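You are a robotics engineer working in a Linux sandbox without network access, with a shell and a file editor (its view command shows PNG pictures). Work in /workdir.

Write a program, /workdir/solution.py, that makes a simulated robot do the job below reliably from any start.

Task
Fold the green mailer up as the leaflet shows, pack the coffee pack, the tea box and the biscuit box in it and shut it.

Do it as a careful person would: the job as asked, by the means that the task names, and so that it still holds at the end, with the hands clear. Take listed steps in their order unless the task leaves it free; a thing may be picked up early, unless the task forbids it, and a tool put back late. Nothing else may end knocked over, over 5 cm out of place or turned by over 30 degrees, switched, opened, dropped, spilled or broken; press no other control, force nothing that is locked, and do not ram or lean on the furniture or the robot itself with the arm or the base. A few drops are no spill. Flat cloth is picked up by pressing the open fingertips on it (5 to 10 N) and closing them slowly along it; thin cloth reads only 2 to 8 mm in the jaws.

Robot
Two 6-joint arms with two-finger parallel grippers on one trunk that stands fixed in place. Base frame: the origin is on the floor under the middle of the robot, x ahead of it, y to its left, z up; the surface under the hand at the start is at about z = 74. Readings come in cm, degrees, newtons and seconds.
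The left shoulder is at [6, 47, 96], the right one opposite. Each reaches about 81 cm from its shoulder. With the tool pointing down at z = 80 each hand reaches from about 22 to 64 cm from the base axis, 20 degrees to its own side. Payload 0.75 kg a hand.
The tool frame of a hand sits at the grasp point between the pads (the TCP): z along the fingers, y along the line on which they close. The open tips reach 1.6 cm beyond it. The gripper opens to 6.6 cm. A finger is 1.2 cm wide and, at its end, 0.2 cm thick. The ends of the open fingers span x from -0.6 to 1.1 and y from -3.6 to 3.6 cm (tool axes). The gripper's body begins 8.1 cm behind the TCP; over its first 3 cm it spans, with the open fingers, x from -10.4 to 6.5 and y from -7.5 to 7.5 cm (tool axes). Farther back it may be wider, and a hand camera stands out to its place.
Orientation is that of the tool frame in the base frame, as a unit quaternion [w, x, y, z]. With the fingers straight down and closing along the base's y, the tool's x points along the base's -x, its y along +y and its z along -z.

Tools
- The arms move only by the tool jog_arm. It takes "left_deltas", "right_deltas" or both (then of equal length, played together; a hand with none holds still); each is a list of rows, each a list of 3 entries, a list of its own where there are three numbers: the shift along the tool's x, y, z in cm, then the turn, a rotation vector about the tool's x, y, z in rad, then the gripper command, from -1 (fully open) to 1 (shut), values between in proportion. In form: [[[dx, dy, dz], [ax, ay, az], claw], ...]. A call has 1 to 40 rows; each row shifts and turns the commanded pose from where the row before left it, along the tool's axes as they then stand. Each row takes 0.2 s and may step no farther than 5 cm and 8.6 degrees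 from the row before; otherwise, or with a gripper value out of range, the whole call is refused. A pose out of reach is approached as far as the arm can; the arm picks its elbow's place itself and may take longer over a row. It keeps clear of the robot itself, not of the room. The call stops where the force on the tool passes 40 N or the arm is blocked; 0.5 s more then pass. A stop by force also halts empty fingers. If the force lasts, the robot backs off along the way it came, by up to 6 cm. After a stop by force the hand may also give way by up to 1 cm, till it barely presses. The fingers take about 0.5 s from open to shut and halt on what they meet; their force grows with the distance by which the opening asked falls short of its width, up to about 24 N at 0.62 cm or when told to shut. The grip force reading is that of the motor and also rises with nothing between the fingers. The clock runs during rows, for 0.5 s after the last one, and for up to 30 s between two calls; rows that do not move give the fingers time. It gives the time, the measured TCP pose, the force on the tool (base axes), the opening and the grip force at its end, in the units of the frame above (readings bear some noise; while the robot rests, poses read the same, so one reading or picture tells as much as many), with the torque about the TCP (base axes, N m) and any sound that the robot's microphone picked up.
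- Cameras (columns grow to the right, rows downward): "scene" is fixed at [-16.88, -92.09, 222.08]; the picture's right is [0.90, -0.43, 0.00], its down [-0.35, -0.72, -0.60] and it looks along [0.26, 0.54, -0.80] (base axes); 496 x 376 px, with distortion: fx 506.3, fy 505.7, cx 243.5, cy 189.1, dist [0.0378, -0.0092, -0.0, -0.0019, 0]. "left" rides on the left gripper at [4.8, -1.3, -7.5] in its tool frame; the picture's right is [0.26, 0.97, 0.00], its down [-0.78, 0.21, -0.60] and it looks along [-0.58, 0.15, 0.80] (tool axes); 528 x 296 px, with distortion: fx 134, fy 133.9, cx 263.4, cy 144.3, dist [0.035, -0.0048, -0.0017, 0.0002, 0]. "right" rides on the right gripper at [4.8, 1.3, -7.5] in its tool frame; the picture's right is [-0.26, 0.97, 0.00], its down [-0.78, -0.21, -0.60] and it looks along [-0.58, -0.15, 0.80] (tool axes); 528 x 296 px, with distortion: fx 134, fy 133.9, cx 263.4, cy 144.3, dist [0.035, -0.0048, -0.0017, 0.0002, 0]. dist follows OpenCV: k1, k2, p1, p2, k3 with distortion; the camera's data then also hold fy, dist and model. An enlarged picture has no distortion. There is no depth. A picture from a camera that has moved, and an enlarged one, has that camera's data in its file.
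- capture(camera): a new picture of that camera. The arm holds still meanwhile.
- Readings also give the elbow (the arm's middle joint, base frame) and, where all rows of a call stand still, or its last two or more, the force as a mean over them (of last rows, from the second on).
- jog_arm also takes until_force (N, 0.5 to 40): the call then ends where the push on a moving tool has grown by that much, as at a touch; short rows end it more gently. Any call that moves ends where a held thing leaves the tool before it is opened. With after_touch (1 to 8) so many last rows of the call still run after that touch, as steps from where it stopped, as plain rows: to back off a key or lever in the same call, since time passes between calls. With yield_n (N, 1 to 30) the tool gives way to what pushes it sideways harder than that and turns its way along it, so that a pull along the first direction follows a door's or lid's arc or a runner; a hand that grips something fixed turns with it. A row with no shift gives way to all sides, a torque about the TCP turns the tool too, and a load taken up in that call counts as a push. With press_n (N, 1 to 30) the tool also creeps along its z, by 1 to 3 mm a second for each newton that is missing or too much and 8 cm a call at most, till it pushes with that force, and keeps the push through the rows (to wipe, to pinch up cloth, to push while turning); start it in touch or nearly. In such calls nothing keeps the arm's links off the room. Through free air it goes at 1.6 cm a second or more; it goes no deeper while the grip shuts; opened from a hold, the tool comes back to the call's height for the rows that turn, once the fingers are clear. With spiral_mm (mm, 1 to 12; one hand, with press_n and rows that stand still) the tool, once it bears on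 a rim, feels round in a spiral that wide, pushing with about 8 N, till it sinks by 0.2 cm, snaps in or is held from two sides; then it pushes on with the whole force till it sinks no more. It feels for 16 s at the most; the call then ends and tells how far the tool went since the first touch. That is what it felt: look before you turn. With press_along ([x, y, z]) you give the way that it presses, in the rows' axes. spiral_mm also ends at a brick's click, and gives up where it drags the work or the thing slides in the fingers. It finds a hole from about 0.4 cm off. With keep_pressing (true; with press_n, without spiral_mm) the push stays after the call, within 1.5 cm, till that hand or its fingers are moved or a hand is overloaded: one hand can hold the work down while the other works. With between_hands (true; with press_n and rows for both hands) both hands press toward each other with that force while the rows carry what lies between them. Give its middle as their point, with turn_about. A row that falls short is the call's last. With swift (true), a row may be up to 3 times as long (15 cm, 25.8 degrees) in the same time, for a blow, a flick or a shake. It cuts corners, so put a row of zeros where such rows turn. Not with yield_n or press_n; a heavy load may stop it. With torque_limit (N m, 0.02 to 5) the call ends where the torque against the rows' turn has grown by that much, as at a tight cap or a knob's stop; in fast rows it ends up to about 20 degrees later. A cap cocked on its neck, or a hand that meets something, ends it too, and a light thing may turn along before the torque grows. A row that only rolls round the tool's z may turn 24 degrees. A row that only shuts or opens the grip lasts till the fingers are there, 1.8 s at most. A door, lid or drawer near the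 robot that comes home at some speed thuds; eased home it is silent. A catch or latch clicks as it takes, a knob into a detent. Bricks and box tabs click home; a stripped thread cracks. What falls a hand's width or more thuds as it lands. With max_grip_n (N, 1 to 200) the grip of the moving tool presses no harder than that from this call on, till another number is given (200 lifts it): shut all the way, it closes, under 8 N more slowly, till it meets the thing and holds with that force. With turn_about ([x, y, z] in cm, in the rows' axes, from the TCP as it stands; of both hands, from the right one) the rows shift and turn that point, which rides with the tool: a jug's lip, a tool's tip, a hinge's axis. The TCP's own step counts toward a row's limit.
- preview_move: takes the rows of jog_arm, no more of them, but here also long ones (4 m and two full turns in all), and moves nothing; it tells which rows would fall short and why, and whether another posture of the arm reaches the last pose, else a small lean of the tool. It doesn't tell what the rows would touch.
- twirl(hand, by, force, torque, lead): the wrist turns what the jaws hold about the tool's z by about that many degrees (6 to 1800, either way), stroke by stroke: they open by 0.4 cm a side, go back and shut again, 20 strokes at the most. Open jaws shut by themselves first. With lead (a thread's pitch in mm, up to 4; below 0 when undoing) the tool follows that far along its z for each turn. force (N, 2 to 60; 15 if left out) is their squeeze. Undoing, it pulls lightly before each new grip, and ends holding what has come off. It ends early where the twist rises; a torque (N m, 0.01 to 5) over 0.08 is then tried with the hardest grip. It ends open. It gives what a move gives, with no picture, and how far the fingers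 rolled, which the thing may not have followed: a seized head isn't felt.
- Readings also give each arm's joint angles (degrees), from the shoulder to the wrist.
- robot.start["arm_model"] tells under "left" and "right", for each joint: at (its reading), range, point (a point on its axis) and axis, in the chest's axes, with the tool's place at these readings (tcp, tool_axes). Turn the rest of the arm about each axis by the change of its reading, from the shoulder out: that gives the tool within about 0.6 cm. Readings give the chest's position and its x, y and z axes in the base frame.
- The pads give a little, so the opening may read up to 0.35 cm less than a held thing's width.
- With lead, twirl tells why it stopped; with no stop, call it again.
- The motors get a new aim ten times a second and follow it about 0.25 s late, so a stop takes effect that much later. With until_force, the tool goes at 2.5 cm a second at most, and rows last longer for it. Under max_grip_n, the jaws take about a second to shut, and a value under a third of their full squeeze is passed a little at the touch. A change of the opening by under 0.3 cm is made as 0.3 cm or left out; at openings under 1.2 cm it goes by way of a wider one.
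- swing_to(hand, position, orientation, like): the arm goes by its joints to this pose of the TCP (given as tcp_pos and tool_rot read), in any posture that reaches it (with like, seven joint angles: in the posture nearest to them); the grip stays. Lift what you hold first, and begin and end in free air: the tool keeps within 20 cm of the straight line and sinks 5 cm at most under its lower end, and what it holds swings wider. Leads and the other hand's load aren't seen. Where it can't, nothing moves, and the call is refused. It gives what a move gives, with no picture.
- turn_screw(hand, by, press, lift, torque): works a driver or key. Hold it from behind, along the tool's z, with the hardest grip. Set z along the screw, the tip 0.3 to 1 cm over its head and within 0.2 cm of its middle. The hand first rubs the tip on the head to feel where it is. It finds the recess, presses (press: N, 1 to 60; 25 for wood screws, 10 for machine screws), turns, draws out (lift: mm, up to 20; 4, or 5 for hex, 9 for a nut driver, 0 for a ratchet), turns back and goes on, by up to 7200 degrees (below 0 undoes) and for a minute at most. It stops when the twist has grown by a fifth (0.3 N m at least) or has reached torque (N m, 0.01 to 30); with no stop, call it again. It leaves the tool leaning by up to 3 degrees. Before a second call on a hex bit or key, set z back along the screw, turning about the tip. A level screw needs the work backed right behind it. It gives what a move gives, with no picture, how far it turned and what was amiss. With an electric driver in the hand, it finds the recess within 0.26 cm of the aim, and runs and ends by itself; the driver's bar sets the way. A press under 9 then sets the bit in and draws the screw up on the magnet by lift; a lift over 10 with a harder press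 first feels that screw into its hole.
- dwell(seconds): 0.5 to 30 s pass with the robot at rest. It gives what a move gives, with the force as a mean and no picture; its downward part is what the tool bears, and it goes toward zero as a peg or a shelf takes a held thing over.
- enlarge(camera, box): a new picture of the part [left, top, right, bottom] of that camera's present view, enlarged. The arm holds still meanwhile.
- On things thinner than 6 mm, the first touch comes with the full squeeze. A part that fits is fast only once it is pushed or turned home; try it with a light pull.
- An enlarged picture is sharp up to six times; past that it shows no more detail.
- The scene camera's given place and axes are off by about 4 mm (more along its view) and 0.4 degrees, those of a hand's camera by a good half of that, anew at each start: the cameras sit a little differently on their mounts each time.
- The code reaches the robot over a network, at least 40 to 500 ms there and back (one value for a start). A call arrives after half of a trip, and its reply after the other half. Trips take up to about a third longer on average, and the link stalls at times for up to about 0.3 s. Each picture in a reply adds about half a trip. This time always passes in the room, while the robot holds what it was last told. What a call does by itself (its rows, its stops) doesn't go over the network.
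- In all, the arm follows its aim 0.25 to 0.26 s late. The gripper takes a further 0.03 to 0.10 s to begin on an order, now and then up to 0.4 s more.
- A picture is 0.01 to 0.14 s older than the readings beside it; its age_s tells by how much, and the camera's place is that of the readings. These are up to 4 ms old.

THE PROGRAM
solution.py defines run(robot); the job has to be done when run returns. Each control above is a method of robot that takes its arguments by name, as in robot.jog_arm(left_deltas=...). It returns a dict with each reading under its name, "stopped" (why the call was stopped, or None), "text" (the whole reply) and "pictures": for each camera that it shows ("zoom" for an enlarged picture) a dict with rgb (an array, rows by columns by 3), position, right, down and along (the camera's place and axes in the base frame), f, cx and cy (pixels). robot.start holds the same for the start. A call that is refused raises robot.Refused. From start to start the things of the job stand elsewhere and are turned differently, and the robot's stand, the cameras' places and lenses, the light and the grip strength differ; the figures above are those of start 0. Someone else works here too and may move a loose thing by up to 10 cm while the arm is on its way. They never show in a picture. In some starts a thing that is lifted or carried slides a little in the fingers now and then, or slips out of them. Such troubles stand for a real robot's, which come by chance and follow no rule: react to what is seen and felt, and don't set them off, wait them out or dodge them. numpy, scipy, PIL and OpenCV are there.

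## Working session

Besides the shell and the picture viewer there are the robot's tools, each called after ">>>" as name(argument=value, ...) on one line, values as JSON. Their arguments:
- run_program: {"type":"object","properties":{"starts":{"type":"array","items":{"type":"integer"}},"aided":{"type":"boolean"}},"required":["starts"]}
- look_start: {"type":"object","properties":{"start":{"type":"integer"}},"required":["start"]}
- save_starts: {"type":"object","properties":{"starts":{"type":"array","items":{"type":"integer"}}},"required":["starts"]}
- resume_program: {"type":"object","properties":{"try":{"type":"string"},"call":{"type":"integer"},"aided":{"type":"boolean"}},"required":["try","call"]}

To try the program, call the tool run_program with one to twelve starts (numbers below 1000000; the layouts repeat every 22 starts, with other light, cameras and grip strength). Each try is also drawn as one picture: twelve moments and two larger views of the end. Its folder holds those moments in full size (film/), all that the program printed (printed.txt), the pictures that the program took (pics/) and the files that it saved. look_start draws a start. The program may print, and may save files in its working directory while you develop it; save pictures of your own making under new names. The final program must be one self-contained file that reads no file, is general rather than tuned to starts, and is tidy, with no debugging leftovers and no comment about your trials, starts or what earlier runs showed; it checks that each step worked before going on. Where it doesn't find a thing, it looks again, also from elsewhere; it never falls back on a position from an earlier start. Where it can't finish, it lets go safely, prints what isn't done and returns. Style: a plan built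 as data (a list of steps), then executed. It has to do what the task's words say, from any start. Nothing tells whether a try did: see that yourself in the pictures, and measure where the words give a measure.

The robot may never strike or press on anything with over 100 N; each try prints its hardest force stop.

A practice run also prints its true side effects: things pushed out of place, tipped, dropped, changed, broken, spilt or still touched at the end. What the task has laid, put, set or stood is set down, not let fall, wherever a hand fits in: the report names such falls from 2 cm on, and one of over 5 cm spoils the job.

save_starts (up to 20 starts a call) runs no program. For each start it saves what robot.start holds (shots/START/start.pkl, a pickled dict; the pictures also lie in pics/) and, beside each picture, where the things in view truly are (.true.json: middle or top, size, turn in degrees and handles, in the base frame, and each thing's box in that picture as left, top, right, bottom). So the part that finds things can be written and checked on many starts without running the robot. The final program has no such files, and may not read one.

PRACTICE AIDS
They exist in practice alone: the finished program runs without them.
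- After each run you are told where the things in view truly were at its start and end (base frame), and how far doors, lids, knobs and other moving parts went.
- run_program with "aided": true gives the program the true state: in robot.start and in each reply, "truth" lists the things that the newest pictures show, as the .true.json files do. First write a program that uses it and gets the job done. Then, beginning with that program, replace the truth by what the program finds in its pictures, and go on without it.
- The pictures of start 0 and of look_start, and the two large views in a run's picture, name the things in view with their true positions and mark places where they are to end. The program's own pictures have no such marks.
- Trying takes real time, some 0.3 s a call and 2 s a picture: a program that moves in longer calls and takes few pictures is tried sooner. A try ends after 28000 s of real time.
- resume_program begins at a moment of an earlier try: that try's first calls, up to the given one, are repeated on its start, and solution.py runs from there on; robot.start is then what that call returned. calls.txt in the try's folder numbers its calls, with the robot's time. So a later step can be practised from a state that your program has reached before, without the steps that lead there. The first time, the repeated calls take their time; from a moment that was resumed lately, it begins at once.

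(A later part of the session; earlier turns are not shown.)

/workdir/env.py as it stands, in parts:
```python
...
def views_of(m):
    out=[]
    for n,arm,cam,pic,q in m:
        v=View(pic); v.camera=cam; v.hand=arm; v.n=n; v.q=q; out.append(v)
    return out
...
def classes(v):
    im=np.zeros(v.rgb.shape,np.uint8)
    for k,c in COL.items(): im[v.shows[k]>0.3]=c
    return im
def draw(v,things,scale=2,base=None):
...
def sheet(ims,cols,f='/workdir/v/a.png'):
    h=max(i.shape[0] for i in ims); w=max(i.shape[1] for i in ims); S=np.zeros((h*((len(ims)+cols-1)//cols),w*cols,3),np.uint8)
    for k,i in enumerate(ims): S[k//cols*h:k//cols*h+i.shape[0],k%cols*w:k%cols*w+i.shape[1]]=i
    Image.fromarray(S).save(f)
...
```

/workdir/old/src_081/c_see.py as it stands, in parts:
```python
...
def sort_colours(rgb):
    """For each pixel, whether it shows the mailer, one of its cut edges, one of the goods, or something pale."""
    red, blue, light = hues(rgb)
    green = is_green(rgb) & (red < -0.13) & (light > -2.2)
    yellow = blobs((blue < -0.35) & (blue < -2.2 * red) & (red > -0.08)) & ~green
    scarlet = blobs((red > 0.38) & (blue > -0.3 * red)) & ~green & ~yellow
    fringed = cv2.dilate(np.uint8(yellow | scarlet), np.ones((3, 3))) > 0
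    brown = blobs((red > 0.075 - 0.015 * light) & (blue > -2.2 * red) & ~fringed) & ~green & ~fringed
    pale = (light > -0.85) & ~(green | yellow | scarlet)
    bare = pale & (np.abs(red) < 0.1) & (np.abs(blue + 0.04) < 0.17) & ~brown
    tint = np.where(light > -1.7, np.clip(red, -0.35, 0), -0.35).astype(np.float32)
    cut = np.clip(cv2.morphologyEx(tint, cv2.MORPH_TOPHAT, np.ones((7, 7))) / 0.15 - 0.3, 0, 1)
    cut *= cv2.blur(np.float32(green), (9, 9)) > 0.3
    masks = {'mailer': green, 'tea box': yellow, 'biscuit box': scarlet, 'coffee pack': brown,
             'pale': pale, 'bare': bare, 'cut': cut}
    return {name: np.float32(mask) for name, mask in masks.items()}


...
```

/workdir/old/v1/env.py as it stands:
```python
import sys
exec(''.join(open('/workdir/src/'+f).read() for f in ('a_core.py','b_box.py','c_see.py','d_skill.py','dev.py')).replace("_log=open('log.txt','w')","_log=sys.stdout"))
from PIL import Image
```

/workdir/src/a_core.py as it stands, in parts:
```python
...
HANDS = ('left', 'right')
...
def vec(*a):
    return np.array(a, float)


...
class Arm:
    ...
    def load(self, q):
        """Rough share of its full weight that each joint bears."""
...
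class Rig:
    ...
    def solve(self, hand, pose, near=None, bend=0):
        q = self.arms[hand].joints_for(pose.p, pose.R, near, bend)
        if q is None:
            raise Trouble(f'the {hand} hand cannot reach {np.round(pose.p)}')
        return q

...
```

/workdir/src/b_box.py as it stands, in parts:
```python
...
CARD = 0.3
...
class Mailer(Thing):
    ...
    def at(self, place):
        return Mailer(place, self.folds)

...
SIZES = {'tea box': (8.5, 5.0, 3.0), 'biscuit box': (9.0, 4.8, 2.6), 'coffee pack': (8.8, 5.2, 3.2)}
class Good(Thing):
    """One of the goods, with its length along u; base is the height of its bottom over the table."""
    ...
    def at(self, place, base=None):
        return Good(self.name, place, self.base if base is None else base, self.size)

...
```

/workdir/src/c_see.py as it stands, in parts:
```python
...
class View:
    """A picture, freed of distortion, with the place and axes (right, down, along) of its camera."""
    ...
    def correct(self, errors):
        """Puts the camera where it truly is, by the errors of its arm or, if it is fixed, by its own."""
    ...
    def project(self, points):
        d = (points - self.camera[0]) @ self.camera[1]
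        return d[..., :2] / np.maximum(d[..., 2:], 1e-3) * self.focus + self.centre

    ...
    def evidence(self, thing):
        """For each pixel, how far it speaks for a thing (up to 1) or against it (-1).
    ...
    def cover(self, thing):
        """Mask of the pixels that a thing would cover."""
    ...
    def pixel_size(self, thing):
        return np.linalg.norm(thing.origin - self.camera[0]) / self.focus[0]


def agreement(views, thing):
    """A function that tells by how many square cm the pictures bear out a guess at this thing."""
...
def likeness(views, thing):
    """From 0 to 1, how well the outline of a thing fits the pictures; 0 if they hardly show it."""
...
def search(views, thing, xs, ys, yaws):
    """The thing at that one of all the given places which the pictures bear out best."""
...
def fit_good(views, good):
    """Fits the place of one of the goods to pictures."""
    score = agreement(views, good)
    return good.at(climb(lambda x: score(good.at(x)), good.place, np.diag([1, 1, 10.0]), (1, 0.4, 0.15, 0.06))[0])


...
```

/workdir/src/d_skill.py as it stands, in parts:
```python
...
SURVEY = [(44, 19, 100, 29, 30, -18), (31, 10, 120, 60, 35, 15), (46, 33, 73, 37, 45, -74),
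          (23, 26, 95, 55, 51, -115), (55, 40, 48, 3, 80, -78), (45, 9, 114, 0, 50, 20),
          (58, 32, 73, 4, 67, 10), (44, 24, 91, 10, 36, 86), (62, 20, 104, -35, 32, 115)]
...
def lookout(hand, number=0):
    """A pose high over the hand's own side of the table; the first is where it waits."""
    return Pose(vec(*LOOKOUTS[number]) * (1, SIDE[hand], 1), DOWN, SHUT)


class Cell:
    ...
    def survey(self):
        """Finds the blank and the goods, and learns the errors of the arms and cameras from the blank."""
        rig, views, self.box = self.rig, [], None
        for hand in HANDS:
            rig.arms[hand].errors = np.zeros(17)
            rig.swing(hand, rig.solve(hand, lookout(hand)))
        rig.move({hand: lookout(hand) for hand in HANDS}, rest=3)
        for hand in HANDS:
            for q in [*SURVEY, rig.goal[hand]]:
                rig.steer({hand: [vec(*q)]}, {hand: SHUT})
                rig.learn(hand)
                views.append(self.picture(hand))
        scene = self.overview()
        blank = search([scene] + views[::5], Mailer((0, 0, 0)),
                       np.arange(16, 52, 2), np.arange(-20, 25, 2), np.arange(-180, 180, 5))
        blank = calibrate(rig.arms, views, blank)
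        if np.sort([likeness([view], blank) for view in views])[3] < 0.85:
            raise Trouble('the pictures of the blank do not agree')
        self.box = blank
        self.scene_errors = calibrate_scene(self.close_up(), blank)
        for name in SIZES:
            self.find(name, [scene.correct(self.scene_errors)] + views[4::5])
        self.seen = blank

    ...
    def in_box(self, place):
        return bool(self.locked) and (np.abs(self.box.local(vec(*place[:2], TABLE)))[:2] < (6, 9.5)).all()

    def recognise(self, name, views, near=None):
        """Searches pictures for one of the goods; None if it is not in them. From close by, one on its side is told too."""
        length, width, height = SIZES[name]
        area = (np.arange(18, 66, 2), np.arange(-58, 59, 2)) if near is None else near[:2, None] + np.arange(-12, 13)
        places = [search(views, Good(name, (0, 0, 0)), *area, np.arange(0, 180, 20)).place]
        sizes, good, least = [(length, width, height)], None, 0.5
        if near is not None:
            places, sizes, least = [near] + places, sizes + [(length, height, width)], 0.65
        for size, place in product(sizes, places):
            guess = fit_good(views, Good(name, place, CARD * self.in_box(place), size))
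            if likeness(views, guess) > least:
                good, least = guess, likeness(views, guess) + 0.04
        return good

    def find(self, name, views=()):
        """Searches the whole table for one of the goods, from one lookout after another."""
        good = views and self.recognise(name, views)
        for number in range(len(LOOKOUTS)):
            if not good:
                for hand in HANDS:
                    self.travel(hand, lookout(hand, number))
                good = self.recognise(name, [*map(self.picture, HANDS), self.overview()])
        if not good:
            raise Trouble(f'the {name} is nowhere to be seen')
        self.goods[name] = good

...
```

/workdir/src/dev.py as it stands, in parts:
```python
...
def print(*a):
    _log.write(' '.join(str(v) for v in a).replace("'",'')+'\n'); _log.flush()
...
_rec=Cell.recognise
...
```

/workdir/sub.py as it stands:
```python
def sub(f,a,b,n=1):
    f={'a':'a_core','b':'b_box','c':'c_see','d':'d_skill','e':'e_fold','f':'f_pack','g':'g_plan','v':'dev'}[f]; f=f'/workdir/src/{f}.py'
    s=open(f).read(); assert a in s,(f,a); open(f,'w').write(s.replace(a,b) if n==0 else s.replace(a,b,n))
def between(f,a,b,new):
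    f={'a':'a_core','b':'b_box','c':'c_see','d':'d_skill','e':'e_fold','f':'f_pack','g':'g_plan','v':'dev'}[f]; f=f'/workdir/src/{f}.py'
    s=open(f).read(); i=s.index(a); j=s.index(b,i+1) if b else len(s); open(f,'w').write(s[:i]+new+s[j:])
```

```bash
cd /workdir && cp old/src_081/c_see.py src/c_see.py && python3 - <<'E'
from sub import *
sub('c',"(red > 0.075 - 0.015 * light) & (blue > -2.2 * red)","(red > 0.075 - 0.015 * light) & (red + 0.7 * blue > 0.07)")
E
ls runs/081_start11/pics | head -50; cat runs/081_start11/pics/006_left.json; head -12 runs/081_start11/calls.txt | cut -c1-200; cat src/a_core.py
```

```text
000_left.json
000_left.png
000_right.json
000_right.png
000_scene.json
000_scene.png
006_left.json
006_left.png
009_left.json
009_left.png
012_left.json
012_left.png
014_left.json
014_left.png
017_left.json
017_left.png
019_left.json
019_left.png
022_left.json
022_left.png
024_left.json
024_left.png
027_left.json
027_left.png
029_left.json
029_left.png
032_right.json
032_right.png
034_right.json
034_right.png
037_right.json
037_right.png
039_right.json
039_right.png
042_right.json
042_right.png
044_right.json
044_right.png
047_right.json
047_right.png
049_right.json
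049_right.png
052_right.json
052_right.png
054_right.json
054_right.png
055_scene.json
055_scene.png
056_zoom.json
056_zoom.png
{"position": [34.39, 12.78, 95.22], "right": [0.4855, 0.7795, -0.3959], "down": [0.5523, 0.0776, 0.8301], "along": [0.6777, -0.6216, -0.3928], "f": 134.0, "cx": 263.4, "cy": 144.3, "fy": 133.9, "dist": [0.035, -0.0048, -0.0017, 0.0002, 0], "model": "radial", "age_s": 0.047}1 1.9 s swing_to
2 3.8 s swing_to
3 5.3 s jog_arm
4 8.8 s jog_arm
5 9.0 s capture
6 12.3 s jog_arm
7 12.5 s capture
8 17.4 s jog_arm
9 17.6 s capture
10 20.1 s jog_arm
11 20.3 s capture
12 23.2 s jog_arm
"""Folds a roll-end mailer from its flat blank, packs three goods in it and shuts it.

Lengths are in cm and angles in degrees. The box frame has its origin on the table under the
middle of the mailer's floor: u runs toward the lid, v to the left, w up.
"""
import re
from collections import Counter, namedtuple
from itertools import product

import cv2
import numpy as np
from scipy.ndimage import map_coordinates
from scipy.optimize import least_squares
from scipy.spatial import ConvexHull
from scipy.spatial.distance import cdist
from scipy.spatial.transform import Rotation

TABLE = 74.0
HANDS = ('left', 'right')
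SIDE = {'left': 1, 'right': -1}
OTHER = {'left': 'right', 'right': 'left'}
OPEN, SHUT = -1.0, 1.0
X, Y, Z = np.eye(3)


class Trouble(Exception):
    """A step did not go as planned."""


# ---------------------------------------------------------------- geometry

def vec(*a):
    return np.array(a, float)


def unit(v):
    return np.asarray(v, float) / np.linalg.norm(v)


def cos(deg):
    return np.cos(np.radians(deg))


def sin(deg):
    return np.sin(np.radians(deg))


def turn(axis, deg):
    """Matrix of a turn about an axis."""
    return cv2.Rodrigues(unit(axis) * np.radians(deg))[0]


def turn_by(degs):
    """Matrix of a rotation vector given in degrees."""
    return cv2.Rodrigues(np.radians(np.asarray(degs, float)))[0]


def rotvec(R):
    return Rotation.from_matrix(R).as_rotvec()


def lean(toward, deg, spin=0.0):
    """Fingers down, the wrist leaning by deg toward an azimuth, then rolled by spin.

    With no spin the jaws close level and the hand's camera is on the lower side."""
    d = vec(cos(toward), sin(toward), 0)
    z = -d * sin(deg) - Z * cos(deg)
    x = d * cos(deg) - Z * sin(deg)
    return np.column_stack([x, np.cross(z, x), z]) @ turn(Z, spin)


DOWN = lean(180, 0)


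def tilt(toward_u, toward_v, roll=0.0):
    """Fingers down, rolled about the upright, then with the wrist leaning toward u and v.

    With no roll the jaws close along v and the hand's camera is on the side of -u."""
    return turn_by([-toward_v, toward_u, 0]) @ turn(Z, roll) @ DOWN


def mirrored(hand, R):
    """Tool axes given for the left hand, for either hand."""
    m = np.diag([1.0, SIDE[hand], 1.0])
    return m @ R @ m


# push is the force, in newtons and base axes, that the fingertips are to exert on what they touch.
Pose = namedtuple('Pose', 'p R grip push', defaults=[np.zeros(3)])


def backed(pose, by):
    """The pose drawn back along the fingers."""
    return pose._replace(p=pose.p - by * pose.R[:, 2], push=np.zeros(3))


def shifted(pose, by):
    return pose._replace(p=pose.p + by, push=np.zeros(3))


def jaw_gap(grip):
    return 3.3 * (1 - grip)


def fingertip(grip=SHUT, finger=0):
    return vec(0.2, finger * (jaw_gap(grip) / 2 + 0.1), 1.6)


def grip_for(gap):
    return float(np.clip(1 - gap / 3.3, OPEN, SHUT))


# ---------------------------------------------------------------- arms

class Arm:
    """Kinematics of one arm, with the errors that part its true pose from its readings."""

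    UPPER, FORE, HAND, CRANK = 30.59, 30.0, 20.0, 11.31
    LOW = vec(-170, -100, 5, -170, -100, -172)
    HIGH = vec(170, 68, 172, 170, 122, 172)
    TOOL = np.array([[0, 0, 1.0], [0, 1, 0], [-1, 0, 0]])
    GIVE = vec(0.38, 0.2, 0.2, 0.45, 0.3, 0.8)  # degrees for one N m
    # Spread of the errors: joint zeros, stand's tilt, stand's place, camera's turn, camera's place.
    SPREAD = vec(1, 1.2, 1.2, 3, 2.5, 2.5, .3, .3, .3, .3, .15, .25, .25, .25, .22, .15, .25)

    def __init__(self, name):
        self.name = name
        self.mirror = np.diag([1.0, -SIDE[name], 1.0])
        self.shoulder = vec(6, 47 * SIDE[name], 96)
        self.errors = np.zeros(17)
        self.lag = Lag()

    def links(self, q):
        """Elbow, wrist, tool place and tool axes for joint angles."""
        rise, dip = 90 - q[1] - self.CRANK, q[1] + q[2] - 90
        out = vec(cos(q[0]), sin(q[0]), 0)
        elbow = self.UPPER * (out * cos(rise) + Z * sin(rise))
        wrist = elbow + self.FORE * (out * cos(dip) - Z * sin(dip))
        R = turn(Z, q[0]) @ turn(Y, dip) @ turn(X, q[3]) @ turn(Y, q[4]) @ turn(X, q[5]) @ self.TOOL
        m, s = self.mirror, self.shoulder
        return s + m @ elbow, s + m @ wrist, s + m @ (wrist + self.HAND * R[:, 2]), m @ R @ m

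    def read_pose(self, q):
        return self.links(q)[2:]

    def true_pose(self, q, errors=None):
        e = self.errors if errors is None else errors
        p, R = self.read_pose(q + e[:6])
        tilt = turn_by([e[6], e[7], 0])
        return self.shoulder + tilt @ (p - self.shoulder) + e[8:11], tilt @ R

    def joints_for(self, p, R, near=None, bend=0):
        """The readings at which the tool truly has this pose; None if there are none."""
        e, m = self.errors, self.mirror
        tilt = turn_by([e[6], e[7], 0]).T
        R = m @ tilt @ R @ m
        d = m @ tilt @ (p - e[8:11] - self.shoulder) - self.HAND * R[:, 2]
        reach, far = np.hypot(d[0], d[1]), np.linalg.norm(d)
        if far > self.UPPER + self.FORE - 0.1:
            return None
        swing = np.degrees(np.arctan2(d[1], d[0]))
        rise = np.degrees(np.arctan2(d[2], reach)
                          + np.arccos((self.UPPER ** 2 + far ** 2 - self.FORE ** 2) / (2 * self.UPPER * far)))
        dip = np.degrees(np.arctan2(self.UPPER * sin(rise) - d[2], reach - self.UPPER * cos(rise)))
        M = (turn(Z, swing) @ turn(Y, dip)).T @ R @ self.TOOL.T
        a, b, c = np.degrees([np.arctan2(M[1, 0], -M[2, 0]), np.arccos(np.clip(M[0, 0], -1, 1)),
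                              np.arctan2(M[0, 1], M[0, 2])])
        wrists = [vec(a, b, c), vec(a % 360 - 180, -b, c % 360 - 180)]
        if bend:
            wrist = wrists[bend < 0]
        elif near is None:
            wrist = min(wrists, key=lambda w: abs(w[0]))
        else:
            wrists = [w + 360 * np.round((near[3:] - w) / 360) for w in wrists]
            wrist = min(wrists, key=lambda w: np.abs(w - near[3:]).sum())
        shoulder = 90 - rise - self.CRANK
        q = np.r_[swing, shoulder, dip + 90 - shoulder, wrist] - e[:6]
        return q if (q > self.LOW).all() and (q < self.HIGH).all() else None

    def has_play(self, pose):
        """Whether a pose is reached with every joint well inside its range, and clear of the robot's body."""
        q = self.joints_for(pose.p, pose.R)
        return (q is not None and np.minimum(q - self.LOW, self.HIGH - q).min() > 8
                and body_distance(arm_points(self, q, pose.grip)).min() > 1)

    def strain(self, q, push):
        """How far the joints' aim must lie beyond q for the fingertips to exert a force."""
        if not push.any():
            return np.zeros(6)
        work = [push @ (p + R @ fingertip()) for p, R in map(self.read_pose, [q, *(q + 0.01 * np.eye(6))])]
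        return self.GIVE * (np.array(work[1:]) - work[0]) / np.radians(0.01) / 100

    def load(self, q):
        """Rough share of its full weight that each joint bears."""
        dip = q[1] + q[2] - 90
        hand = self.mirror @ self.links(q)[3][:, 2]
        out, across = vec(cos(q[0]), sin(q[0]), 0), vec(-sin(q[0]), cos(q[0]), 0)
        elbow = 0.75 * cos(dip) + 0.25 * hand @ out
        return vec(0, 0.55 * sin(q[1] + self.CRANK) + 0.5 * elbow, elbow,
                   hand @ across * cos(dip), hand @ out * cos(q[3]), 0)


class Lag:
    """How far each joint comes to rest off its aim, by its load and the way it last went."""

    GUESS = np.array([[0, 0, -.15, 0], [.1, .5, -.5, -.5], [0, 0, -.45, 0],
                      [0, 0, -.2, 0], [0, 0, -.2, 0], [0, 0, -.3, 0]])
    TRUST = vec(0.3, 0.15, 0.5, 0.5)

    def __init__(self):
        self.weight = np.tile(np.diag(self.TRUST), (6, 1, 1))
        self.moment = self.GUESS * self.TRUST
        self.gain = self.GUESS.copy()

    @staticmethod
    def terms(load, way):
        return np.column_stack([np.ones(6), load, way, way * load])

    def expect(self, load, way):
        return (self.terms(load, way) * self.gain).sum(1)

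    def learn(self, load, way, found):
        t = self.terms(load, way)
        self.weight += t[:, :, None] * t[:, None, :]
        self.moment += t * found[:, None]
        self.gain = np.linalg.solve(self.weight, self.moment[:, :, None])[:, :, 0]


class Rig:
    """Moves the hands along true paths, making up for the arms' errors and friction."""

    ROWS = 40

    def __init__(self, robot):
        self.robot = robot
        self.arms = {h: Arm(h) for h in HANDS}
        self.now = robot.start
        self.aim, self.goal, self.push, self.way, self.turned_at, self.bias = {}, {}, {}, {}, {}, {}
        self.grip = {h: OPEN for h in HANDS}
        self.astray = set()
        self.clicks = 0
        for h in HANDS:
            self.adopt(h)

    def call(self, name, **args):
        try:
            reply = getattr(self.robot, name)(**args)
        except self.robot.Refused as refusal:
            raise Trouble(f'{name} was refused: {refusal}') from None
        if 'left_joint angles' in reply:
            self.now = reply
        self.clicks += sum(line.count('click') for line in reply['text'].splitlines() if line.startswith('heard'))
        return reply

    def wait(self, seconds):
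        self.call('dwell', seconds=seconds)

    def joints(self, hand):
        return np.delete(np.array(self.now[hand + '_joint angles'], float), 2)

    def pose(self, hand):
        """Where the tool truly is."""
        return Pose(*self.arms[hand].true_pose(self.joints(hand)), self.grip[hand])

    def tip(self, hand, pose=None):
        pose = pose or self.pose(hand)
        return pose.p + pose.R @ fingertip()

    def target(self, hand):
        """Where the tool was last sent."""
        return Pose(*self.arms[hand].true_pose(self.goal[hand]), self.grip[hand])

    def gap(self, hand):
        return self.now[hand + '_grip_width']

    def adopt(self, hand):
        """Takes the pose that is read, less its sag, as the pose that is commanded."""
        arm, q = self.arms[hand], self.joints(hand)
        self.aim[hand], self.goal[hand] = arm.read_pose(q - 0.8 * arm.lag.expect(arm.load(q), np.zeros(6))), q
        self.push[hand], self.way[hand], self.turned_at[hand], self.bias[hand] = np.zeros(3), np.zeros(6), q, 0
        self.astray.add(hand)

    def swing(self, hand, q):
        """Sends an arm through free air by an absolute command, so that its aim is known exactly."""
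        p, R = self.arms[hand].read_pose(q)
        reply = self.call('swing_to', hand=hand, position=p.tolist(), like=np.insert(q, 2, 0).tolist(),
                          orientation=np.roll(Rotation.from_matrix(R).as_quat(), 1).tolist())
        self.adopt(hand)
        if reply['stopped']:
            raise Trouble(f"the {hand} arm was stopped: {reply['stopped']}")
        self.aim[hand], self.goal[hand] = (p, R), q
        self.astray.discard(hand)

    def solve(self, hand, pose, near=None, bend=0):
        q = self.arms[hand].joints_for(pose.p, pose.R, near, bend)
        if q is None:
            raise Trouble(f'the {hand} hand cannot reach {np.round(pose.p)}')
        return q

    def line(self, hand, q0, end, count):
        """Joint angles at so many even steps of the straight way to a pose."""
        p0, R0 = self.arms[hand].true_pose(q0)
        spin, qs = np.degrees(rotvec(R0.T @ end.R)), [q0]
        for t in np.linspace(0, 1, count + 1)[1:]:
            qs.append(self.solve(hand, Pose(p0 + (end.p - p0) * t, R0 @ turn_by(spin * t), end.grip), qs[-1]))
        return qs

    def rows_for(self, hand, qs, step, turn_step):
        """How many rows a way needs that is given by evenly spaced joint angles."""
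        poses = [self.arms[hand].read_pose(q) for q in qs]
        return (len(qs) - 1) * max(max(np.linalg.norm(p1 - p) / step,
                                       np.degrees(np.linalg.norm(rotvec(R.T @ R1))) / turn_step,
                                       np.abs(q1 - q).max() / 12)
                                   for (p, R), (p1, R1), q, q1 in zip(poses, poses[1:], qs, qs[1:]))

    def move(self, paths, step=3.0, turn_step=6.0, rest=0, **options):
        """Takes each hand through its poses in straight lines, the hands keeping pace."""
        paths = {h: [w] if isinstance(w, Pose) else list(w) for h, w in paths.items()}
        tracks = {h: [(self.goal[h], self.grip[h], self.push[h])] for h in paths}
        for i in range(max(map(len, paths.values()))):
            ends = {h: w[min(i, len(w) - 1)] for h, w in paths.items()}
            count = max(max(self.rows_for(h, self.line(h, tracks[h][-1][0], end, 6), step, turn_step),
                            np.linalg.norm(end.push - tracks[h][-1][2]) / 4, 1) for h, end in ends.items())
            count = int(np.ceil(count - 1e-3))
            for h, end in ends.items():
                q0, _, push0 = tracks[h][-1]
                pushes = np.linspace(push0, end.push, count + 1)
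                tracks[h] += [(q, end.grip, push) for q, push in zip(self.line(h, q0, end, count), pushes)][1:]
        self.play({h: t[1:] + t[-1:] * rest for h, t in tracks.items()}, **options)

    def steer(self, routes, grips, **options):
        """Takes each arm evenly through its sets of joint angles."""
        tracks = {h: [self.goal[h]] for h in routes}
        self.bias.update(dict.fromkeys(routes, 0))
        for i in range(max(map(len, routes.values()))):
            ends = {h: r[min(i, len(r) - 1)] for h, r in routes.items()}
            count = max(self.rows_for(h, np.linspace(tracks[h][-1], q, 13), 3.5, 7.0) for h, q in ends.items())
            for h, q in ends.items():
                tracks[h] += list(np.linspace(tracks[h][-1], q, int(count) + 2)[1:])
        self.play({h: [(q, grips[h], np.zeros(3)) for q in t[1:] + t[-1:]] for h, t in tracks.items()}, **options)

    def row(self, hand, goal, grip, push):
        """The row that takes a hand's joints on to their goal."""
        arm = self.arms[hand]
        q = goal + self.bias[hand] + arm.strain(goal, push)
        went = q - self.turned_at[hand]
        moved = np.abs(went) > 0.1
        self.way[hand] = np.where(moved, np.sign(went), self.way[hand])
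        self.turned_at[hand] = q - np.clip(went, -0.1, 0.1)
        p0, R0 = self.aim[hand]
        p, R = arm.read_pose(q - arm.lag.expect(arm.load(q), self.way[hand]))
        shift, spin = R0.T @ (p - p0), rotvec(R0.T @ R)
        shift *= min(1, 4.95 / (np.linalg.norm(shift) + 1e-9))
        spin *= min(1, np.radians(8.5) / (np.linalg.norm(spin) + 1e-9))
        self.aim[hand] = p0 + R0 @ shift, R0 @ turn_by(np.degrees(spin))
        self.goal[hand], self.grip[hand], self.push[hand] = goal, grip, push
        return [shift.tolist(), spin.tolist(), float(grip)]

    def play(self, tracks, carrying=False, **options):
        """Sends the tracks as rows.

        Card that slips off a fingertip does not end them, and a push that comes out too hard is eased."""
        length, first, stops, ease = len(next(iter(tracks.values()))), 0, 0, 1.0
        while first < length:
            rows = {h + '_deltas': [self.row(h, q, grip, ease * push) for q, grip, push in t[first:first + self.ROWS]]
                    for h, t in tracks.items()}
            reply = self.call('jog_arm', **rows, **options)
            if 'out of reach' in reply['text']:
                self.astray.update(tracks)
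                for h in tracks:
                    if not self.push[h].any():
                        self.adopt(h)
            stopped = reply['stopped']
            if not stopped:
                first += self.ROWS
                continue
            row, stops = re.search(r'row (\d+)', stopped), stops + 1
            first = min(first + (int(row[1]) - 1 if row else 0), length - 1)
            for h in HANDS:
                self.grip[h] = tracks.setdefault(h, [(self.goal[h], self.grip[h], self.push[h])] * length)[first][1]
                self.adopt(h)
            hardest = max(np.linalg.norm(t[first][2]) for h, t in tracks.items() if OTHER[h] + ' hand)' not in stopped)
            if 'force on the tool' in stopped and ease * hardest > 15:
                ease *= 0.7
            elif 'left the tool' not in stopped or carrying or stops > 8:
                raise Trouble(f'an arm was stopped: {stopped}')

    def trim(self, hand, **options):
        """Brings a hand in free air closer to its goal, by a bias that lasts until it is steered elsewhere."""
        for _ in range(3):
            if np.linalg.norm(self.tip(hand) - self.tip(hand, self.target(hand))) > 0.13:
                self.bias[hand] = np.clip(self.bias[hand] + 0.8 * (self.goal[hand] - self.joints(hand)), -1.5, 1.5)
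                self.move({hand: self.target(hand)}, rest=1, **options)

    def learn(self, hand):
        """Notes how far a hand at rest in free air is off its aim."""
        arm, goal = self.arms[hand], self.goal[hand]
        load, way = arm.load(goal), self.way[hand]
        arm.lag.learn(load, way, self.joints(hand) - goal + arm.lag.expect(load, way))
```

```bash
cd /workdir && cat > es.py <<'E'
# es.py runs : refits the goods to all survey views
exec(open('/workdir/env.py').read())
from multiprocessing import Pool
def survey_views(R):
    st=sorted(glob.glob(R+'/state_*.pkl'))[1]; job=load(st)[0]
    if job.box is None: st=sorted(glob.glob(R+'/state_*.pkl'))[2]; job=load(st)[0]
    V=[]
    last=[f for f in sorted(glob.glob(R+'/pics/*_zoom.json'))][0]
    for h in HANDS:
        F=[f for f in sorted(glob.glob(R+f'/pics/*_{h}.json')) if f<last][-10:]
        for f,q in zip(F,[*SURVEY,job.rig.solve(h,lookout(h))]):
            p=json.load(open(f)); p['rgb']=np.array(Image.open(f[:-4]+'png').convert('RGB')); V.append(View(p,job.rig.arms[h],vec(*q)))
    return job,V
def one(R):
    job,V=survey_views(R); o=R[-11:]
    for name in SIZES:
        d=load(sorted(glob.glob(f'{R}/good_*_{name[:3]}.pkl'))[0]); S=views_of(d['views'])[:1]+eval(sys.argv[2]); t=time.process_time()
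        g=_rec(job,name,S)
        if not g: o+=' None'; continue
        e=g.place-d['truth']; e[2]=(e[2]+90)%180-90; o+=f' | {e.round(1)} L {likeness(S,g):.2f} {time.process_time()-t:.0f}s'
    return o
if __name__=='__main__':
    F=[f for r in sys.argv[1].split(',') for f in sorted(glob.glob(f'/workdir/runs/{r}*'))]
    with Pool(2) as p: [print(r) for r in p.map(one,F)]
E
time python3 es.py 080,081 V
```

```text
/080_start2 | [ 0.1  0.2 -2.6] L 0.89 8s | [ 0.1 -0.1  1.8] L 0.92 6s | [ -0.9   1.2 -68.2] L 0.73 5s
/080_start3 | [-0.1  0.7  4.5] L 0.91 6s | [0.3 0.  0.9] L 0.97 6s | [ -0.8   1.2 -61. ] L 0.78 7s
/080_start4 | [ 0.1  0.5 -2.5] L 0.94 8s | [-0.2 -0.2  0.1] L 0.98 7s | [-0.2  0.3  2.1] L 0.92 6s
/080_start6 | [ 0.   0.1 -1.9] L 0.94 6s | [ 0.1 -0.   0.1] L 0.99 6s | [-0.4  0.   0.6] L 0.88 7s
/080_start7 | [-0.2  0.3  3. ] L 0.92 7s | [ 0.4  0.  -2. ] L 0.93 6s | [-0.4  0.3  2. ] L 0.93 6s
/080_start8 | [ 0.1  0.3 -2.3] L 0.89 8s | [ 0.1 -0.1  1.2] L 0.83 7s | [-0.2  0.5 -0.3] L 0.89 7s
081_start10 | [0.6 0.  0.5] L 0.96 7s | [-0.6 -0.1 -0.1] L 0.98 7s | [ 0.8 -0.   6.4] L 0.84 6s
081_start11 | [-0.2  0.3  0.3] L 0.94 6s | [ 0.4 -0.  -1.1] L 0.98 6s | [-0.4 -0.  -6.1] L 0.93 6s
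081_start12 | [ 0.2  0.3 -1.3] L 0.95 5s | [-0.1  0.  -0.7] L 0.99 5s | [ 0.3  0.3 -0.2] L 0.93 6s
081_start13 | [ 0.1  0.3 -4.3] L 0.93 6s | [ 0.  -0.  -1.3] L 0.98 7s | [-0.2  0.3  0.2] L 0.90 6s
081_start14 | [-0.   0.2  1. ] L 0.92 6s | [ 0.  -0.1 -1.5] L 0.98 5s | [-0.3  0.2 -1.9] L 0.92 7s
081_start15 | [-0.3  0.5 -3.2] L 0.91 7s | [ 0.5  0.1 -0.2] L 0.96 6s | [-0.4  0.2  1.3] L 0.92 6s
081_start16 | [-0.1  0.3 -1. ] L 0.93 6s | [ 0.1 -0.4  3.2] L 0.96 5s | [0.1 1.1 4.5] L 0.83 6s
/081_start9 | [0.2 0.5 6. ] L 0.90 6s | [ 0.1 -0.   0.1] L 0.87 6s | [-0.1  0.4  0.4] L 0.88 6s
real	2m37.537s
user	4m23.538s
sys	0m15.139s
```

```bash
cd /workdir && cat > es2.py <<'E'
exec(open('/workdir/es.py').read().split('def one')[0])
ims=[]
for R in sys.argv[1:]:
  R='/workdir/runs/'+R; job,V=survey_views(R); d=load(sorted(glob.glob(f'{R}/good_*_cof.pkl'))[0]); G=Good(d['name'],d['truth']); S=views_of(d['views'])[:1]+V; g=_rec(job,d['name'],S); sc=agreement(S,G); print(sc(G),sc(g),sc(fit_good(S,G)))
  for v in S:
        c=v.project(G.origin+Z*2); s=max(12,int(9/v.pixel_size(G)))
        if (G.origin-v.camera[0])@v.camera[1][:,2]<1 or not(0<c[0]<v.rgb.shape[1] and 0<c[1]<v.rgb.shape[0]) or not np.abs(v.evidence(G)[v.cover(G)>0]).mean()>.1: continue
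        for im in (draw(v,[],3),draw(v,[(G,(0,0,255)),(g,(255,0,255))],3,classes(v))):
            im=cv2.copyMakeBorder(im,3*s,3*s,3*s,3*s,0); x,y=np.int32(c*3); ims.append(cv2.resize(im[y:y+6*s,x:x+6*s],(140,140),interpolation=cv2.INTER_AREA))
sheet(ims,8)
E
python3 es2.py 080_start2 080_start3
```

```text
401.401850908881 339.43852944981774 431.1509807997654
1034.381751350311 908.4898236705806 1128.9162794920803
```

```bash
cd /workdir && cat > x4.py <<'E'
exec(open('/workdir/es.py').read().split('def one')[0])
R='/workdir/runs/080_start2'; job,V=survey_views(R); d=load(sorted(glob.glob(f'{R}/good_*_cof.pkl'))[0]); G=Good(d['name'],d['truth']); S=views_of(d['views'])[:1]+V
g=search(S, Good(d['name'], (0, 0, 0)), np.arange(18, 66, 2), np.arange(-58, 59, 2), np.arange(0, 180, 20)); sc=agreement(S,G); print(G.place,g.place,sc(g),SIZES); f=fit_good(S,g); print(f.place,sc(f))
print([round(sc(f.at(f.place+(0,0,a)))) for a in range(0,180,10)])
print([round(sc(G.at(G.place+(0,0,a)))) for a in range(0,180,10)])
E
python3 x4.py; sed -n '/^class Good/,/^def /p' src/b_box.py
```

```text
[ 23.33  33.09 227.19] [ 22.  34. 160.] 325.64774951737655 {'tea box': (8.5, 5.0, 3.0), 'biscuit box': (9.0, 4.8, 2.6), 'coffee pack': (8.8, 5.2, 3.2)}
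[ 22.4   34.34 159.  ] 339.43852944981774
[339, 336, 336, 341, 351, 359, 354, 335, 313, 289, 261, 231, 194, 190, 204, 246, 290, 325]
[401, 400, 366, 312, 241, 176, 145, 133, 146, 168, 198, 225, 259, 299, 326, 345, 370, 392]
class Good(Thing):
    """One of the goods, with its length along u; base is the height of its bottom over the table."""

    def __init__(self, name, place, base=0.0, size=None):
        super().__init__(place, TABLE + base)
        self.name, self.base, self.size = name, base, vec(*(SIZES[name] if size is None else size))

    def at(self, place, base=None):
        return Good(self.name, place, self.base if base is None else base, self.size)

    def corners(self):
        return self.origin + (np.array(list(product((-0.5, 0.5), (-0.5, 0.5), (0, 1)))) * self.size) @ self.R.T

    def faces(self):
        return [self.corners()]

    def distance(self, points):
        beyond = np.abs(self.local(points) - Z * self.size / 2) - self.size / 2
        return np.linalg.norm(np.maximum(beyond, 0), axis=1)


# ---------------------------------------------------------------- room to move

def hand_points(grip):
```

View /workdir/v/a.png

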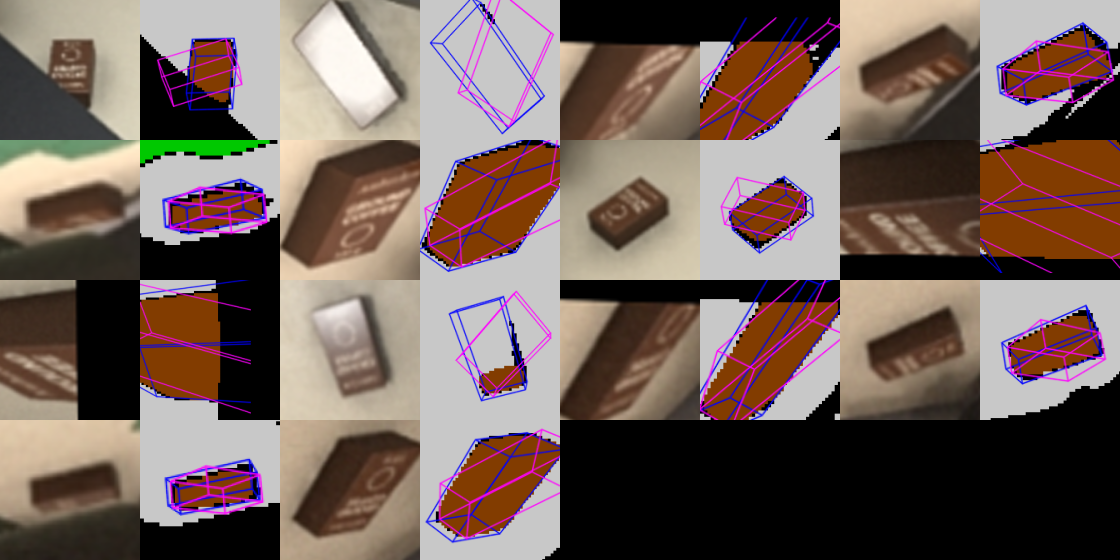

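```bash
cd /workdir && python3 - <<'E'
from sub import *
between('d','    def recognise(self','    def find(self','''    def recognise(self, name, views, near=None):
        """Searches pictures for one of the goods; None if it is not in them. Close by, it may lie on its side."""
        def best_in(xs, ys):
            return search(views, Good(name, (0, 0, 0)), xs, ys, np.arange(0, 180, 20)).place

        length, width, height = SIZES[name]
        sizes, good = [(length, width, height)], None
        if near is None:
            places, least = best_in(np.arange(18, 66, 2), np.arange(-58, 59, 2)) + np.outer((0, 60, 120), Z), 0.6
        else:
            places, least = [near, best_in(*(near[:2, None] + np.arange(-12, 13)))], 0.65
            sizes.append((length, height, width))
        for size, place in product(sizes, places):
            guess = fit_good(views, Good(name, place, CARD * self.in_box(place), size))
            if likeness(views, guess) > least:
                good, least = guess, likeness(views, guess) + 0.04
        return good

''')
sub('d',"[scene.correct(self.scene_errors)] + views[4::5]","[scene.correct(self.scene_errors)] + views")
E
time python3 es.py 077,080 V; cat src/e_fold.py
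```

```text
/077_start2 | [0.1 0.2 0.8] L 0.90 11s | [ 0.1 -0.1  1.2] L 0.93 10s | [-0.4  0.2 -4.7] L 0.86 11s
/077_start3 | [-0.1  0.8  3.5] L 0.91 11s | [0.4 0.  3.4] L 0.96 10s | [-0.6  0.2  2.4] L 0.92 10s
/077_start4 | [ 0.1  0.4 -0.9] L 0.95 11s | [-0.2 -0.2  1.9] L 0.98 10s | [-0.2  0.1  2.1] L 0.91 9s
/077_start6 | [-0.   0.2 -1.9] L 0.94 12s | [ 0.  -0.1 -0.5] L 0.99 9s | [-0.1  0.1 -3. ] L 0.90 9s
/077_start7 | [-0.1  0.2 -0. ] L 0.92 10s | [ 0.4  0.  -2. ] L 0.93 9s | [-0.4  0.3  2. ] L 0.93 9s
/077_start8 | [ 0.1  0.2 -1.6] L 0.89 10s | [ 0.  -0.1  2.2] L 0.83 10s | [-0.2  0.3  1.3] L 0.90 9s
/080_start2 | [ 0.1  0.2 -2.6] L 0.89 10s | [ 0.1 -0.1  1.8] L 0.92 10s | [-0.4  0.1 -0.9] L 0.86 10s
/080_start3 | [-0.1  0.7  4.5] L 0.91 10s | [0.3 0.  0.9] L 0.97 9s | [-0.5  0.2 -3. ] L 0.92 10s
/080_start4 | [ 0.1  0.5 -2.5] L 0.94 10s | [-0.2 -0.2  0.1] L 0.98 10s | [-0.2  0.3  2.1] L 0.92 9s
/080_start6 | [ 0.   0.1 -1.9] L 0.94 13s | [ 0.1 -0.   0.1] L 0.99 11s | [-0.4  0.   0.6] L 0.88 10s
/080_start7 | [-0.2  0.3  3. ] L 0.92 9s | [ 0.4  0.  -2. ] L 0.93 9s | [-0.4  0.3  2. ] L 0.93 10s
/080_start8 | [ 0.1  0.3 -2.3] L 0.89 12s | [ 0.1 -0.1  1.2] L 0.83 9s | [-0.2  0.5 -0.3] L 0.89 11s


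# ---------------------------------------------------------------- folding the tray

# For an ear's fold: how the wrist leans toward u and v, and the tool's roll, for the left hand.
EAR_WRISTS = {
    'front': np.array([(-20, -3, 12, 105), (60, -5, 17, 105), (100, -8, 16, 90), (130, -4, 14, 90), (160, -2, 14, 90)]),
    'back': np.array([(-60, -17, 55, -35), (-20, -16, 54, -30), (30, -16, 53, -18), (100, -15, 53, 0),
                      (130, -19, 51, 13), (160, -28, 48, 25)]),
}


def span(first, last, step):
    """Even steps from first to last, without the first."""
    return np.linspace(first, last, int(abs(last - first) / step) + 2)[1:]


class Folder(Handler):
    """Folds the blank into a tray. Card springs back, so each crease is bent well past its angle."""

    def lift_wing(self):
        """Turns the right wing up a little by pressing a fingertip against its edge, so that a finger gets under the lid."""
        def at(angle, radius=5.47, inward=0.0, upward=0.0):
            along, across = Z * sin(angle) - Y * cos(angle), Z * cos(angle) + Y * sin(angle)
            point = vec(19.8, -9.18, CARD / 2) + along * radius - across * 0.1
            return self.box.pose(point, lean(-90, 22, 90), OPEN, -1, upward * across - inward * along)

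        rig, force, outside = self.rig, 12, 6.4
        self.press_down('left', (19.8, 5), lean(90, 20), 20, check=True)
        self.travel('right', shifted(at(0, outside), 6 * Z))
        rig.move({'right': [shifted(at(0, outside), Z), at(0, outside), at(0, outside, upward=-2)]}, step=1.5, rest=1)
        rig.move({'right': at(0, upward=-2)}, step=0.3)
        rig.move({'right': at(0, inward=force, upward=-2)}, rest=2)
        rig.move({'right': [at(0, inward=force, upward=up) for up in (-1.5, -1, -0.5, 0, 0.5)]})
        for first, last in ((0, 7), (7, 15), (15, 45)):
            angles = np.linspace(first, last, 8)[1:]
            rig.move({'right': [at(a, inward=force, upward=min(1 + a / 4, force / 4)) for a in angles]}, rest=2)
        rig.move({'right': [at(45), at(45, 7), shifted(at(0, 7.5), 6 * Z)]}, step=1.5)
        self.lift_off('left')

    def fork(self, angle, v=-10, crease=6.15):
        """The open right hand with one finger under the lid, which is turned up about a crease."""
        point = vec(crease, 0, CARD / 2) + turn(-Y, angle) @ vec(19.35 - crease, v, 0.1)
        return self.box.pose(point, lean(-90, 58, np.interp(angle, [15, 90], [90, 0])), OPEN, -1)

    def get_under_lid(self):
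        """Slides a finger in under the right wing; gives the angle at which it meets the lid."""
        u, _, w = self.box.spot('lid', 19.35, 0)
        start = np.clip(np.degrees(np.arctan2(w, u - 6.15)) - 10, 0, 80)
        self.travel('right', shifted(self.fork(start, -17), 5 * Z))
        self.rig.move({'right': [shifted(self.fork(start, -16), Z), self.fork(start, -16)]}, rest=1)
        self.rig.move({'right': self.fork(start)}, step=1, rest=1)
        return start

    def bend_front_wall(self):
        """Holds the front wall down and lifts the rest of the blank, so that this wall stays ajar."""
        rig = self.rig
        self.press_down('left', (-7.1, 3), turn(Y, 14) @ lean(90, 22), 20, check=True)
        self.get_under_lid()
        rig.move({'right': [self.fork(angle, crease=-6.15) for angle in span(0, 42, 6)]}, step=2, rest=1)
        rig.wait(5)
        rig.move({'right': [self.fork(angle, crease=-6.15) for angle in span(42, 0, 6)]}, step=2, rest=1)
        rig.move({'right': [self.fork(0, -17), shifted(self.fork(0, -18), 5 * Z)]}, step=1.5)
        self.lift_off('left')

    def raise_back_wall(self):
        """Swings the lid over with the open right hand, then presses the back wall's crease with the left."""
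        rig, box, fork, hinge = self.rig, self.box, self.fork, vec(6.15, 0, CARD / 2)

        def thumb(angle, force=0, v=3):
            point = hinge + turn(-Y, angle) @ vec(5.2, v, -np.interp(angle, [92, 120], [1, 0.2]))
            return box.pose(point, tilt(30, 30, 20), push=(0, 0, -force))

        def swing(first, last):
            rig.move({'right': [fork(angle) for angle in span(first, last, 8)]}, rest=1)
            self.note({'back wall': last, 'lid': 0})

        self.press_down('left', (-2.2, 6), lean(90, 30), 20, -0.8, check=True)
        swing(self.get_under_lid(), 92)
        rig.wait(6)
        swing(92, 45)
        self.lift_off('left')
        self.press_down('left', (1.8, 19.5), lean(90, 40), 24, OPEN)
        swing(45, 134)
        rig.wait(6)
        self.lift_off('left', 12)
        self.travel('left', shifted(thumb(134), 8 * Z))
        rig.move({'left': [shifted(thumb(134), Z), thumb(134), thumb(138, 8)]}, step=1.5, rest=1)
        rig.move({'right': [fork(134, -19), shifted(fork(134, -22), 4 * Z)]})
        self.press_down('right', (1.8, -19.5), lean(-90, 40), 20, OPEN)
        rig.move({'left': [thumb(145, 20), thumb(150, 30)]}, step=0.5, rest=1)
        rig.wait(18)
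        rig.move({'left': [*map(thumb, (150, 135, 120, 105, 92, 85)), shifted(thumb(85, v=14), 6 * Z)]}, step=1)
        self.lift_off('right')

    def raise_front_wall(self):
        def at(angle, radius=5.0):
            v, behind = np.interp(angle, [50, 110], [7.5, 2.8]), np.interp(angle, [0, 10, 90, 100], [-0.1, 0.1, 0.1, 0.2])
            point = vec(-6.15, v, CARD / 2) + turn(Y, angle) @ vec(-radius, 0, -behind)
            return self.box.pose(point, lean(180, 22, -90), np.interp(angle, [10, 40], [OPEN, 0]), 1)

        rig = self.rig
        self.press_down('left', (2.4, 13.5), lean(90, 45), 26, -0.3, check=True)
        self.travel('right', shifted(at(0, 7.5), 6 * Z))
        rig.move({'right': at(0, 7.5)}, step=1.5)
        rig.move({'right': [at(0, 6), at(10, 5.7), at(25, 5.4), at(40, 5.2), *map(at, span(40, 140, 12))]}, step=0.7, rest=1)
        rig.wait(10)
        rig.move({'right': [*map(at, (120, 100, 72)), shifted(at(72), 8 * Z)]})
        self.lift_off('left')

    def fold_ear(self, hand, end, top, place):
        """Sweeps an ear round into the tray with a fingertip."""
        self.clamp(OTHER[hand], place)
        rig, box, side, way = self.rig, self.box, SIDE[hand], 1 if end == 'back' else -1
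        wall = box.folds[end + ' wall']
        up, inward = vec(way * cos(wall), 0, sin(wall)), vec(-way * sin(wall), 0, cos(wall))

        def at(angle):
            height, radius, gap = 3.2, 4.6, 0.8
            if end == 'back':
                height = np.interp(angle, [0, 50], [2, height])
                radius = np.interp(angle, [-70, -30, 20], [7, 5, radius])
                gap = np.interp(angle, [-70, -30], [0, gap])
            along, across = side * Y * cos(angle) + inward * sin(angle), inward * cos(angle) - side * Y * sin(angle)
            point = vec(way * 6.15, side * 10, CARD / 2) + up * height + along * radius - across * gap
            keys = EAR_WRISTS[end]
            return box.pose(point, mirrored(hand, tilt(*(np.interp(angle, keys[:, 0], k) for k in keys.T[1:]))))

        start = min(box.folds[f'{hand} {end} ear'] - 25, 20)
        self.travel(hand, shifted(backed(at(start), 4), 4 * Z))
        rig.move({hand: [backed(at(start), 4), at(start), *map(at, span(start, top, 10))]}, step=1.5, rest=1)
        rig.wait(10)
        rig.move({hand: [*map(at, span(top, 80, 10)), shifted(at(80), 7 * Z)]}, step=1.5)

    def curl_side(self, hand, place):
        """Gets a finger under a side and leads it over the ears, so that its creases keep a curl."""
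        self.clamp(OTHER[hand], place)
        rig, side = self.rig, SIDE[hand]

        def at(v, w, u=-2, leaning=22, grip=0):
            axes = mirrored(hand, turn(Y, -10) @ lean(90, leaning, -90))
            return self.box.pose((u, side * v, w), axes, grip, side)

        def scoop(v, w):
            return at(v, w, -2.5, 40, OPEN)

        self.travel(hand, scoop(24.8, 7))
        rig.move({hand: scoop(24.8, 0.4)}, step=1.5)
        self.tip_back(16)
        rig.move({hand: scoop(21.8, 0.4)}, step=0.7, rest=1)
        self.tip_back(0)
        over = [(8.5, 10), (6.2, 8.8), (5.2, 6.4), (5.5, 5)]
        way = [(21, 2, -1.5, 33, -0.7), (19.5, 4.4, -1, 25, -0.3), (16, 7, -1), (12, 9.3, -1.5), *over]
        rig.move({hand: [at(*p) for p in way]}, step=1.2, rest=1)
        rig.wait(6)
        rig.move({hand: [at(*p) for p in over[::-1] + [(12, 11), (15, 14)]]}, step=1.5)

    def right_back_wall(self, hand):
        """Pushes the back wall upright by the lid; where it leans, its ears stand in the way of the side."""
        def at(angle, v=9.3):
            point = self.box.but({'back wall': angle}).spot('lid', 20, v * SIDE[hand], -0.3)
            return self.box.pose(point, mirrored(hand, lean(100, 52)))

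        self.travel(hand, at(66, 20))
        self.rig.move({hand: [at(66), at(88)]}, step=1.5, rest=3)
        self.rig.move({hand: [at(72), at(68, 20)]})
        self.note({'back wall': 90})

    def roll_side(self, hand, place):
        """Takes the curled side between the jaws, closes it round the ears and presses its tabs into the floor."""
        self.clamp(OTHER[hand], place)
        if not self.locked:
            self.right_back_wall(hand)
        rig, side = self.rig, SIDE[hand]

        def jaws(outer_v, outer_w, inner_v, inner_w, down=0):
            across = vec(outer_v - inner_v, inner_w - outer_w)
            axes = mirrored(hand, turn(Y, -20) @ lean(90, np.degrees(np.arctan2(across[1], across[0])), -90))
            grip = grip_for(np.linalg.norm(across) - 0.2)
            return self.box.pose((-2.4, side * outer_v, outer_w), axes, grip, side, (0, 0, -down))

        def thumb(w, force=0):
            return self.box.pose((-2, side * 9.7, w), mirrored(hand, turn(Y, -15) @ lean(90, 0, 180)), push=(0, 0, -force))

        self.travel(hand, jaws(18, 12, 15.5, 17.5))
        rig.move({hand: [jaws(18, 4.5, 15.5, 10), jaws(16, 3.5, 13.5, 9), jaws(10.7, 3.5, 8.2, 8.8)]}, step=2)
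        closing = [(3.5, 8.4, 7.2, 2), (3.5, 8.45, 6, 6), (3.4, 8.4, 4.9, 6), (2.8, 8.1, 3.4, 4), (1.9, 7.8, 1.7)]
        rig.move({hand: [jaws(10.7, *rest) for rest in closing]}, step=0.5, turn_step=3, rest=1, max_grip_n=200)
        shut, clicks = jaws(10.1, 2, 9.9, 2), rig.clicks
        for _ in range(3):
            rig.move({hand: [jaws(10.7, 2, 8.7, 2), shut]}, step=0.3, rest=4)
            rig.move({hand: shut}, rest=2, max_grip_n=10)
            rig.move({hand: shut._replace(push=-26 * Z)}, rest=4)
            rig.move({hand: shut})
            rig.move({hand: shut._replace(grip=grip_for(2))}, rest=3, max_grip_n=200)
            if rig.clicks > clicks:
                break
        rig.move({hand: [jaws(11.6, 2, 8.4, 2), backed(jaws(11.6, 2, 8.4, 2), 7.5)]})
        if rig.clicks > clicks or hand + ' inner wall' in self.locked:
            self.note({hand + panel: 90 for panel in (' outer wall', ' inner wall')})
            self.travel(hand, thumb(11))
            rig.move({hand: thumb(8)}, rest=1)
            for force in (10, 25):
                rig.move({hand: thumb(6.7, force)}, step=0.5, rest=3)
            rig.move({hand: [thumb(6.7), thumb(12)]})
            self.locked.add(hand + ' inner wall')
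        else:
            raise Trouble('the tabs did not click home')

    def on_lid(self, angle, along, v, inward):
        return self.box.but({'lid': angle}).spot('lid', 12.45 + along, v, inward)

    def lean_lid_back(self):
        """Bends the lid back, out of the way of the hands."""
        def at(angle):
            return self.box.pose(self.on_lid(angle, 11, 5, 0.3), tilt(-45, 20, -90))

        self.clamp('right')
        start = self.box.folds['lid'] + 15
        self.travel('left', backed(at(start), 6))
        self.rig.move({'left': [at(start), *map(at, span(start, -60, 15))]}, step=2, rest=1)
        self.rig.wait(8)
        self.rig.move({'left': [at(-30), at(0), at(15)]}, step=2)
real	3m9.754s
user	5m45.029s
sys	0m28.446s
```

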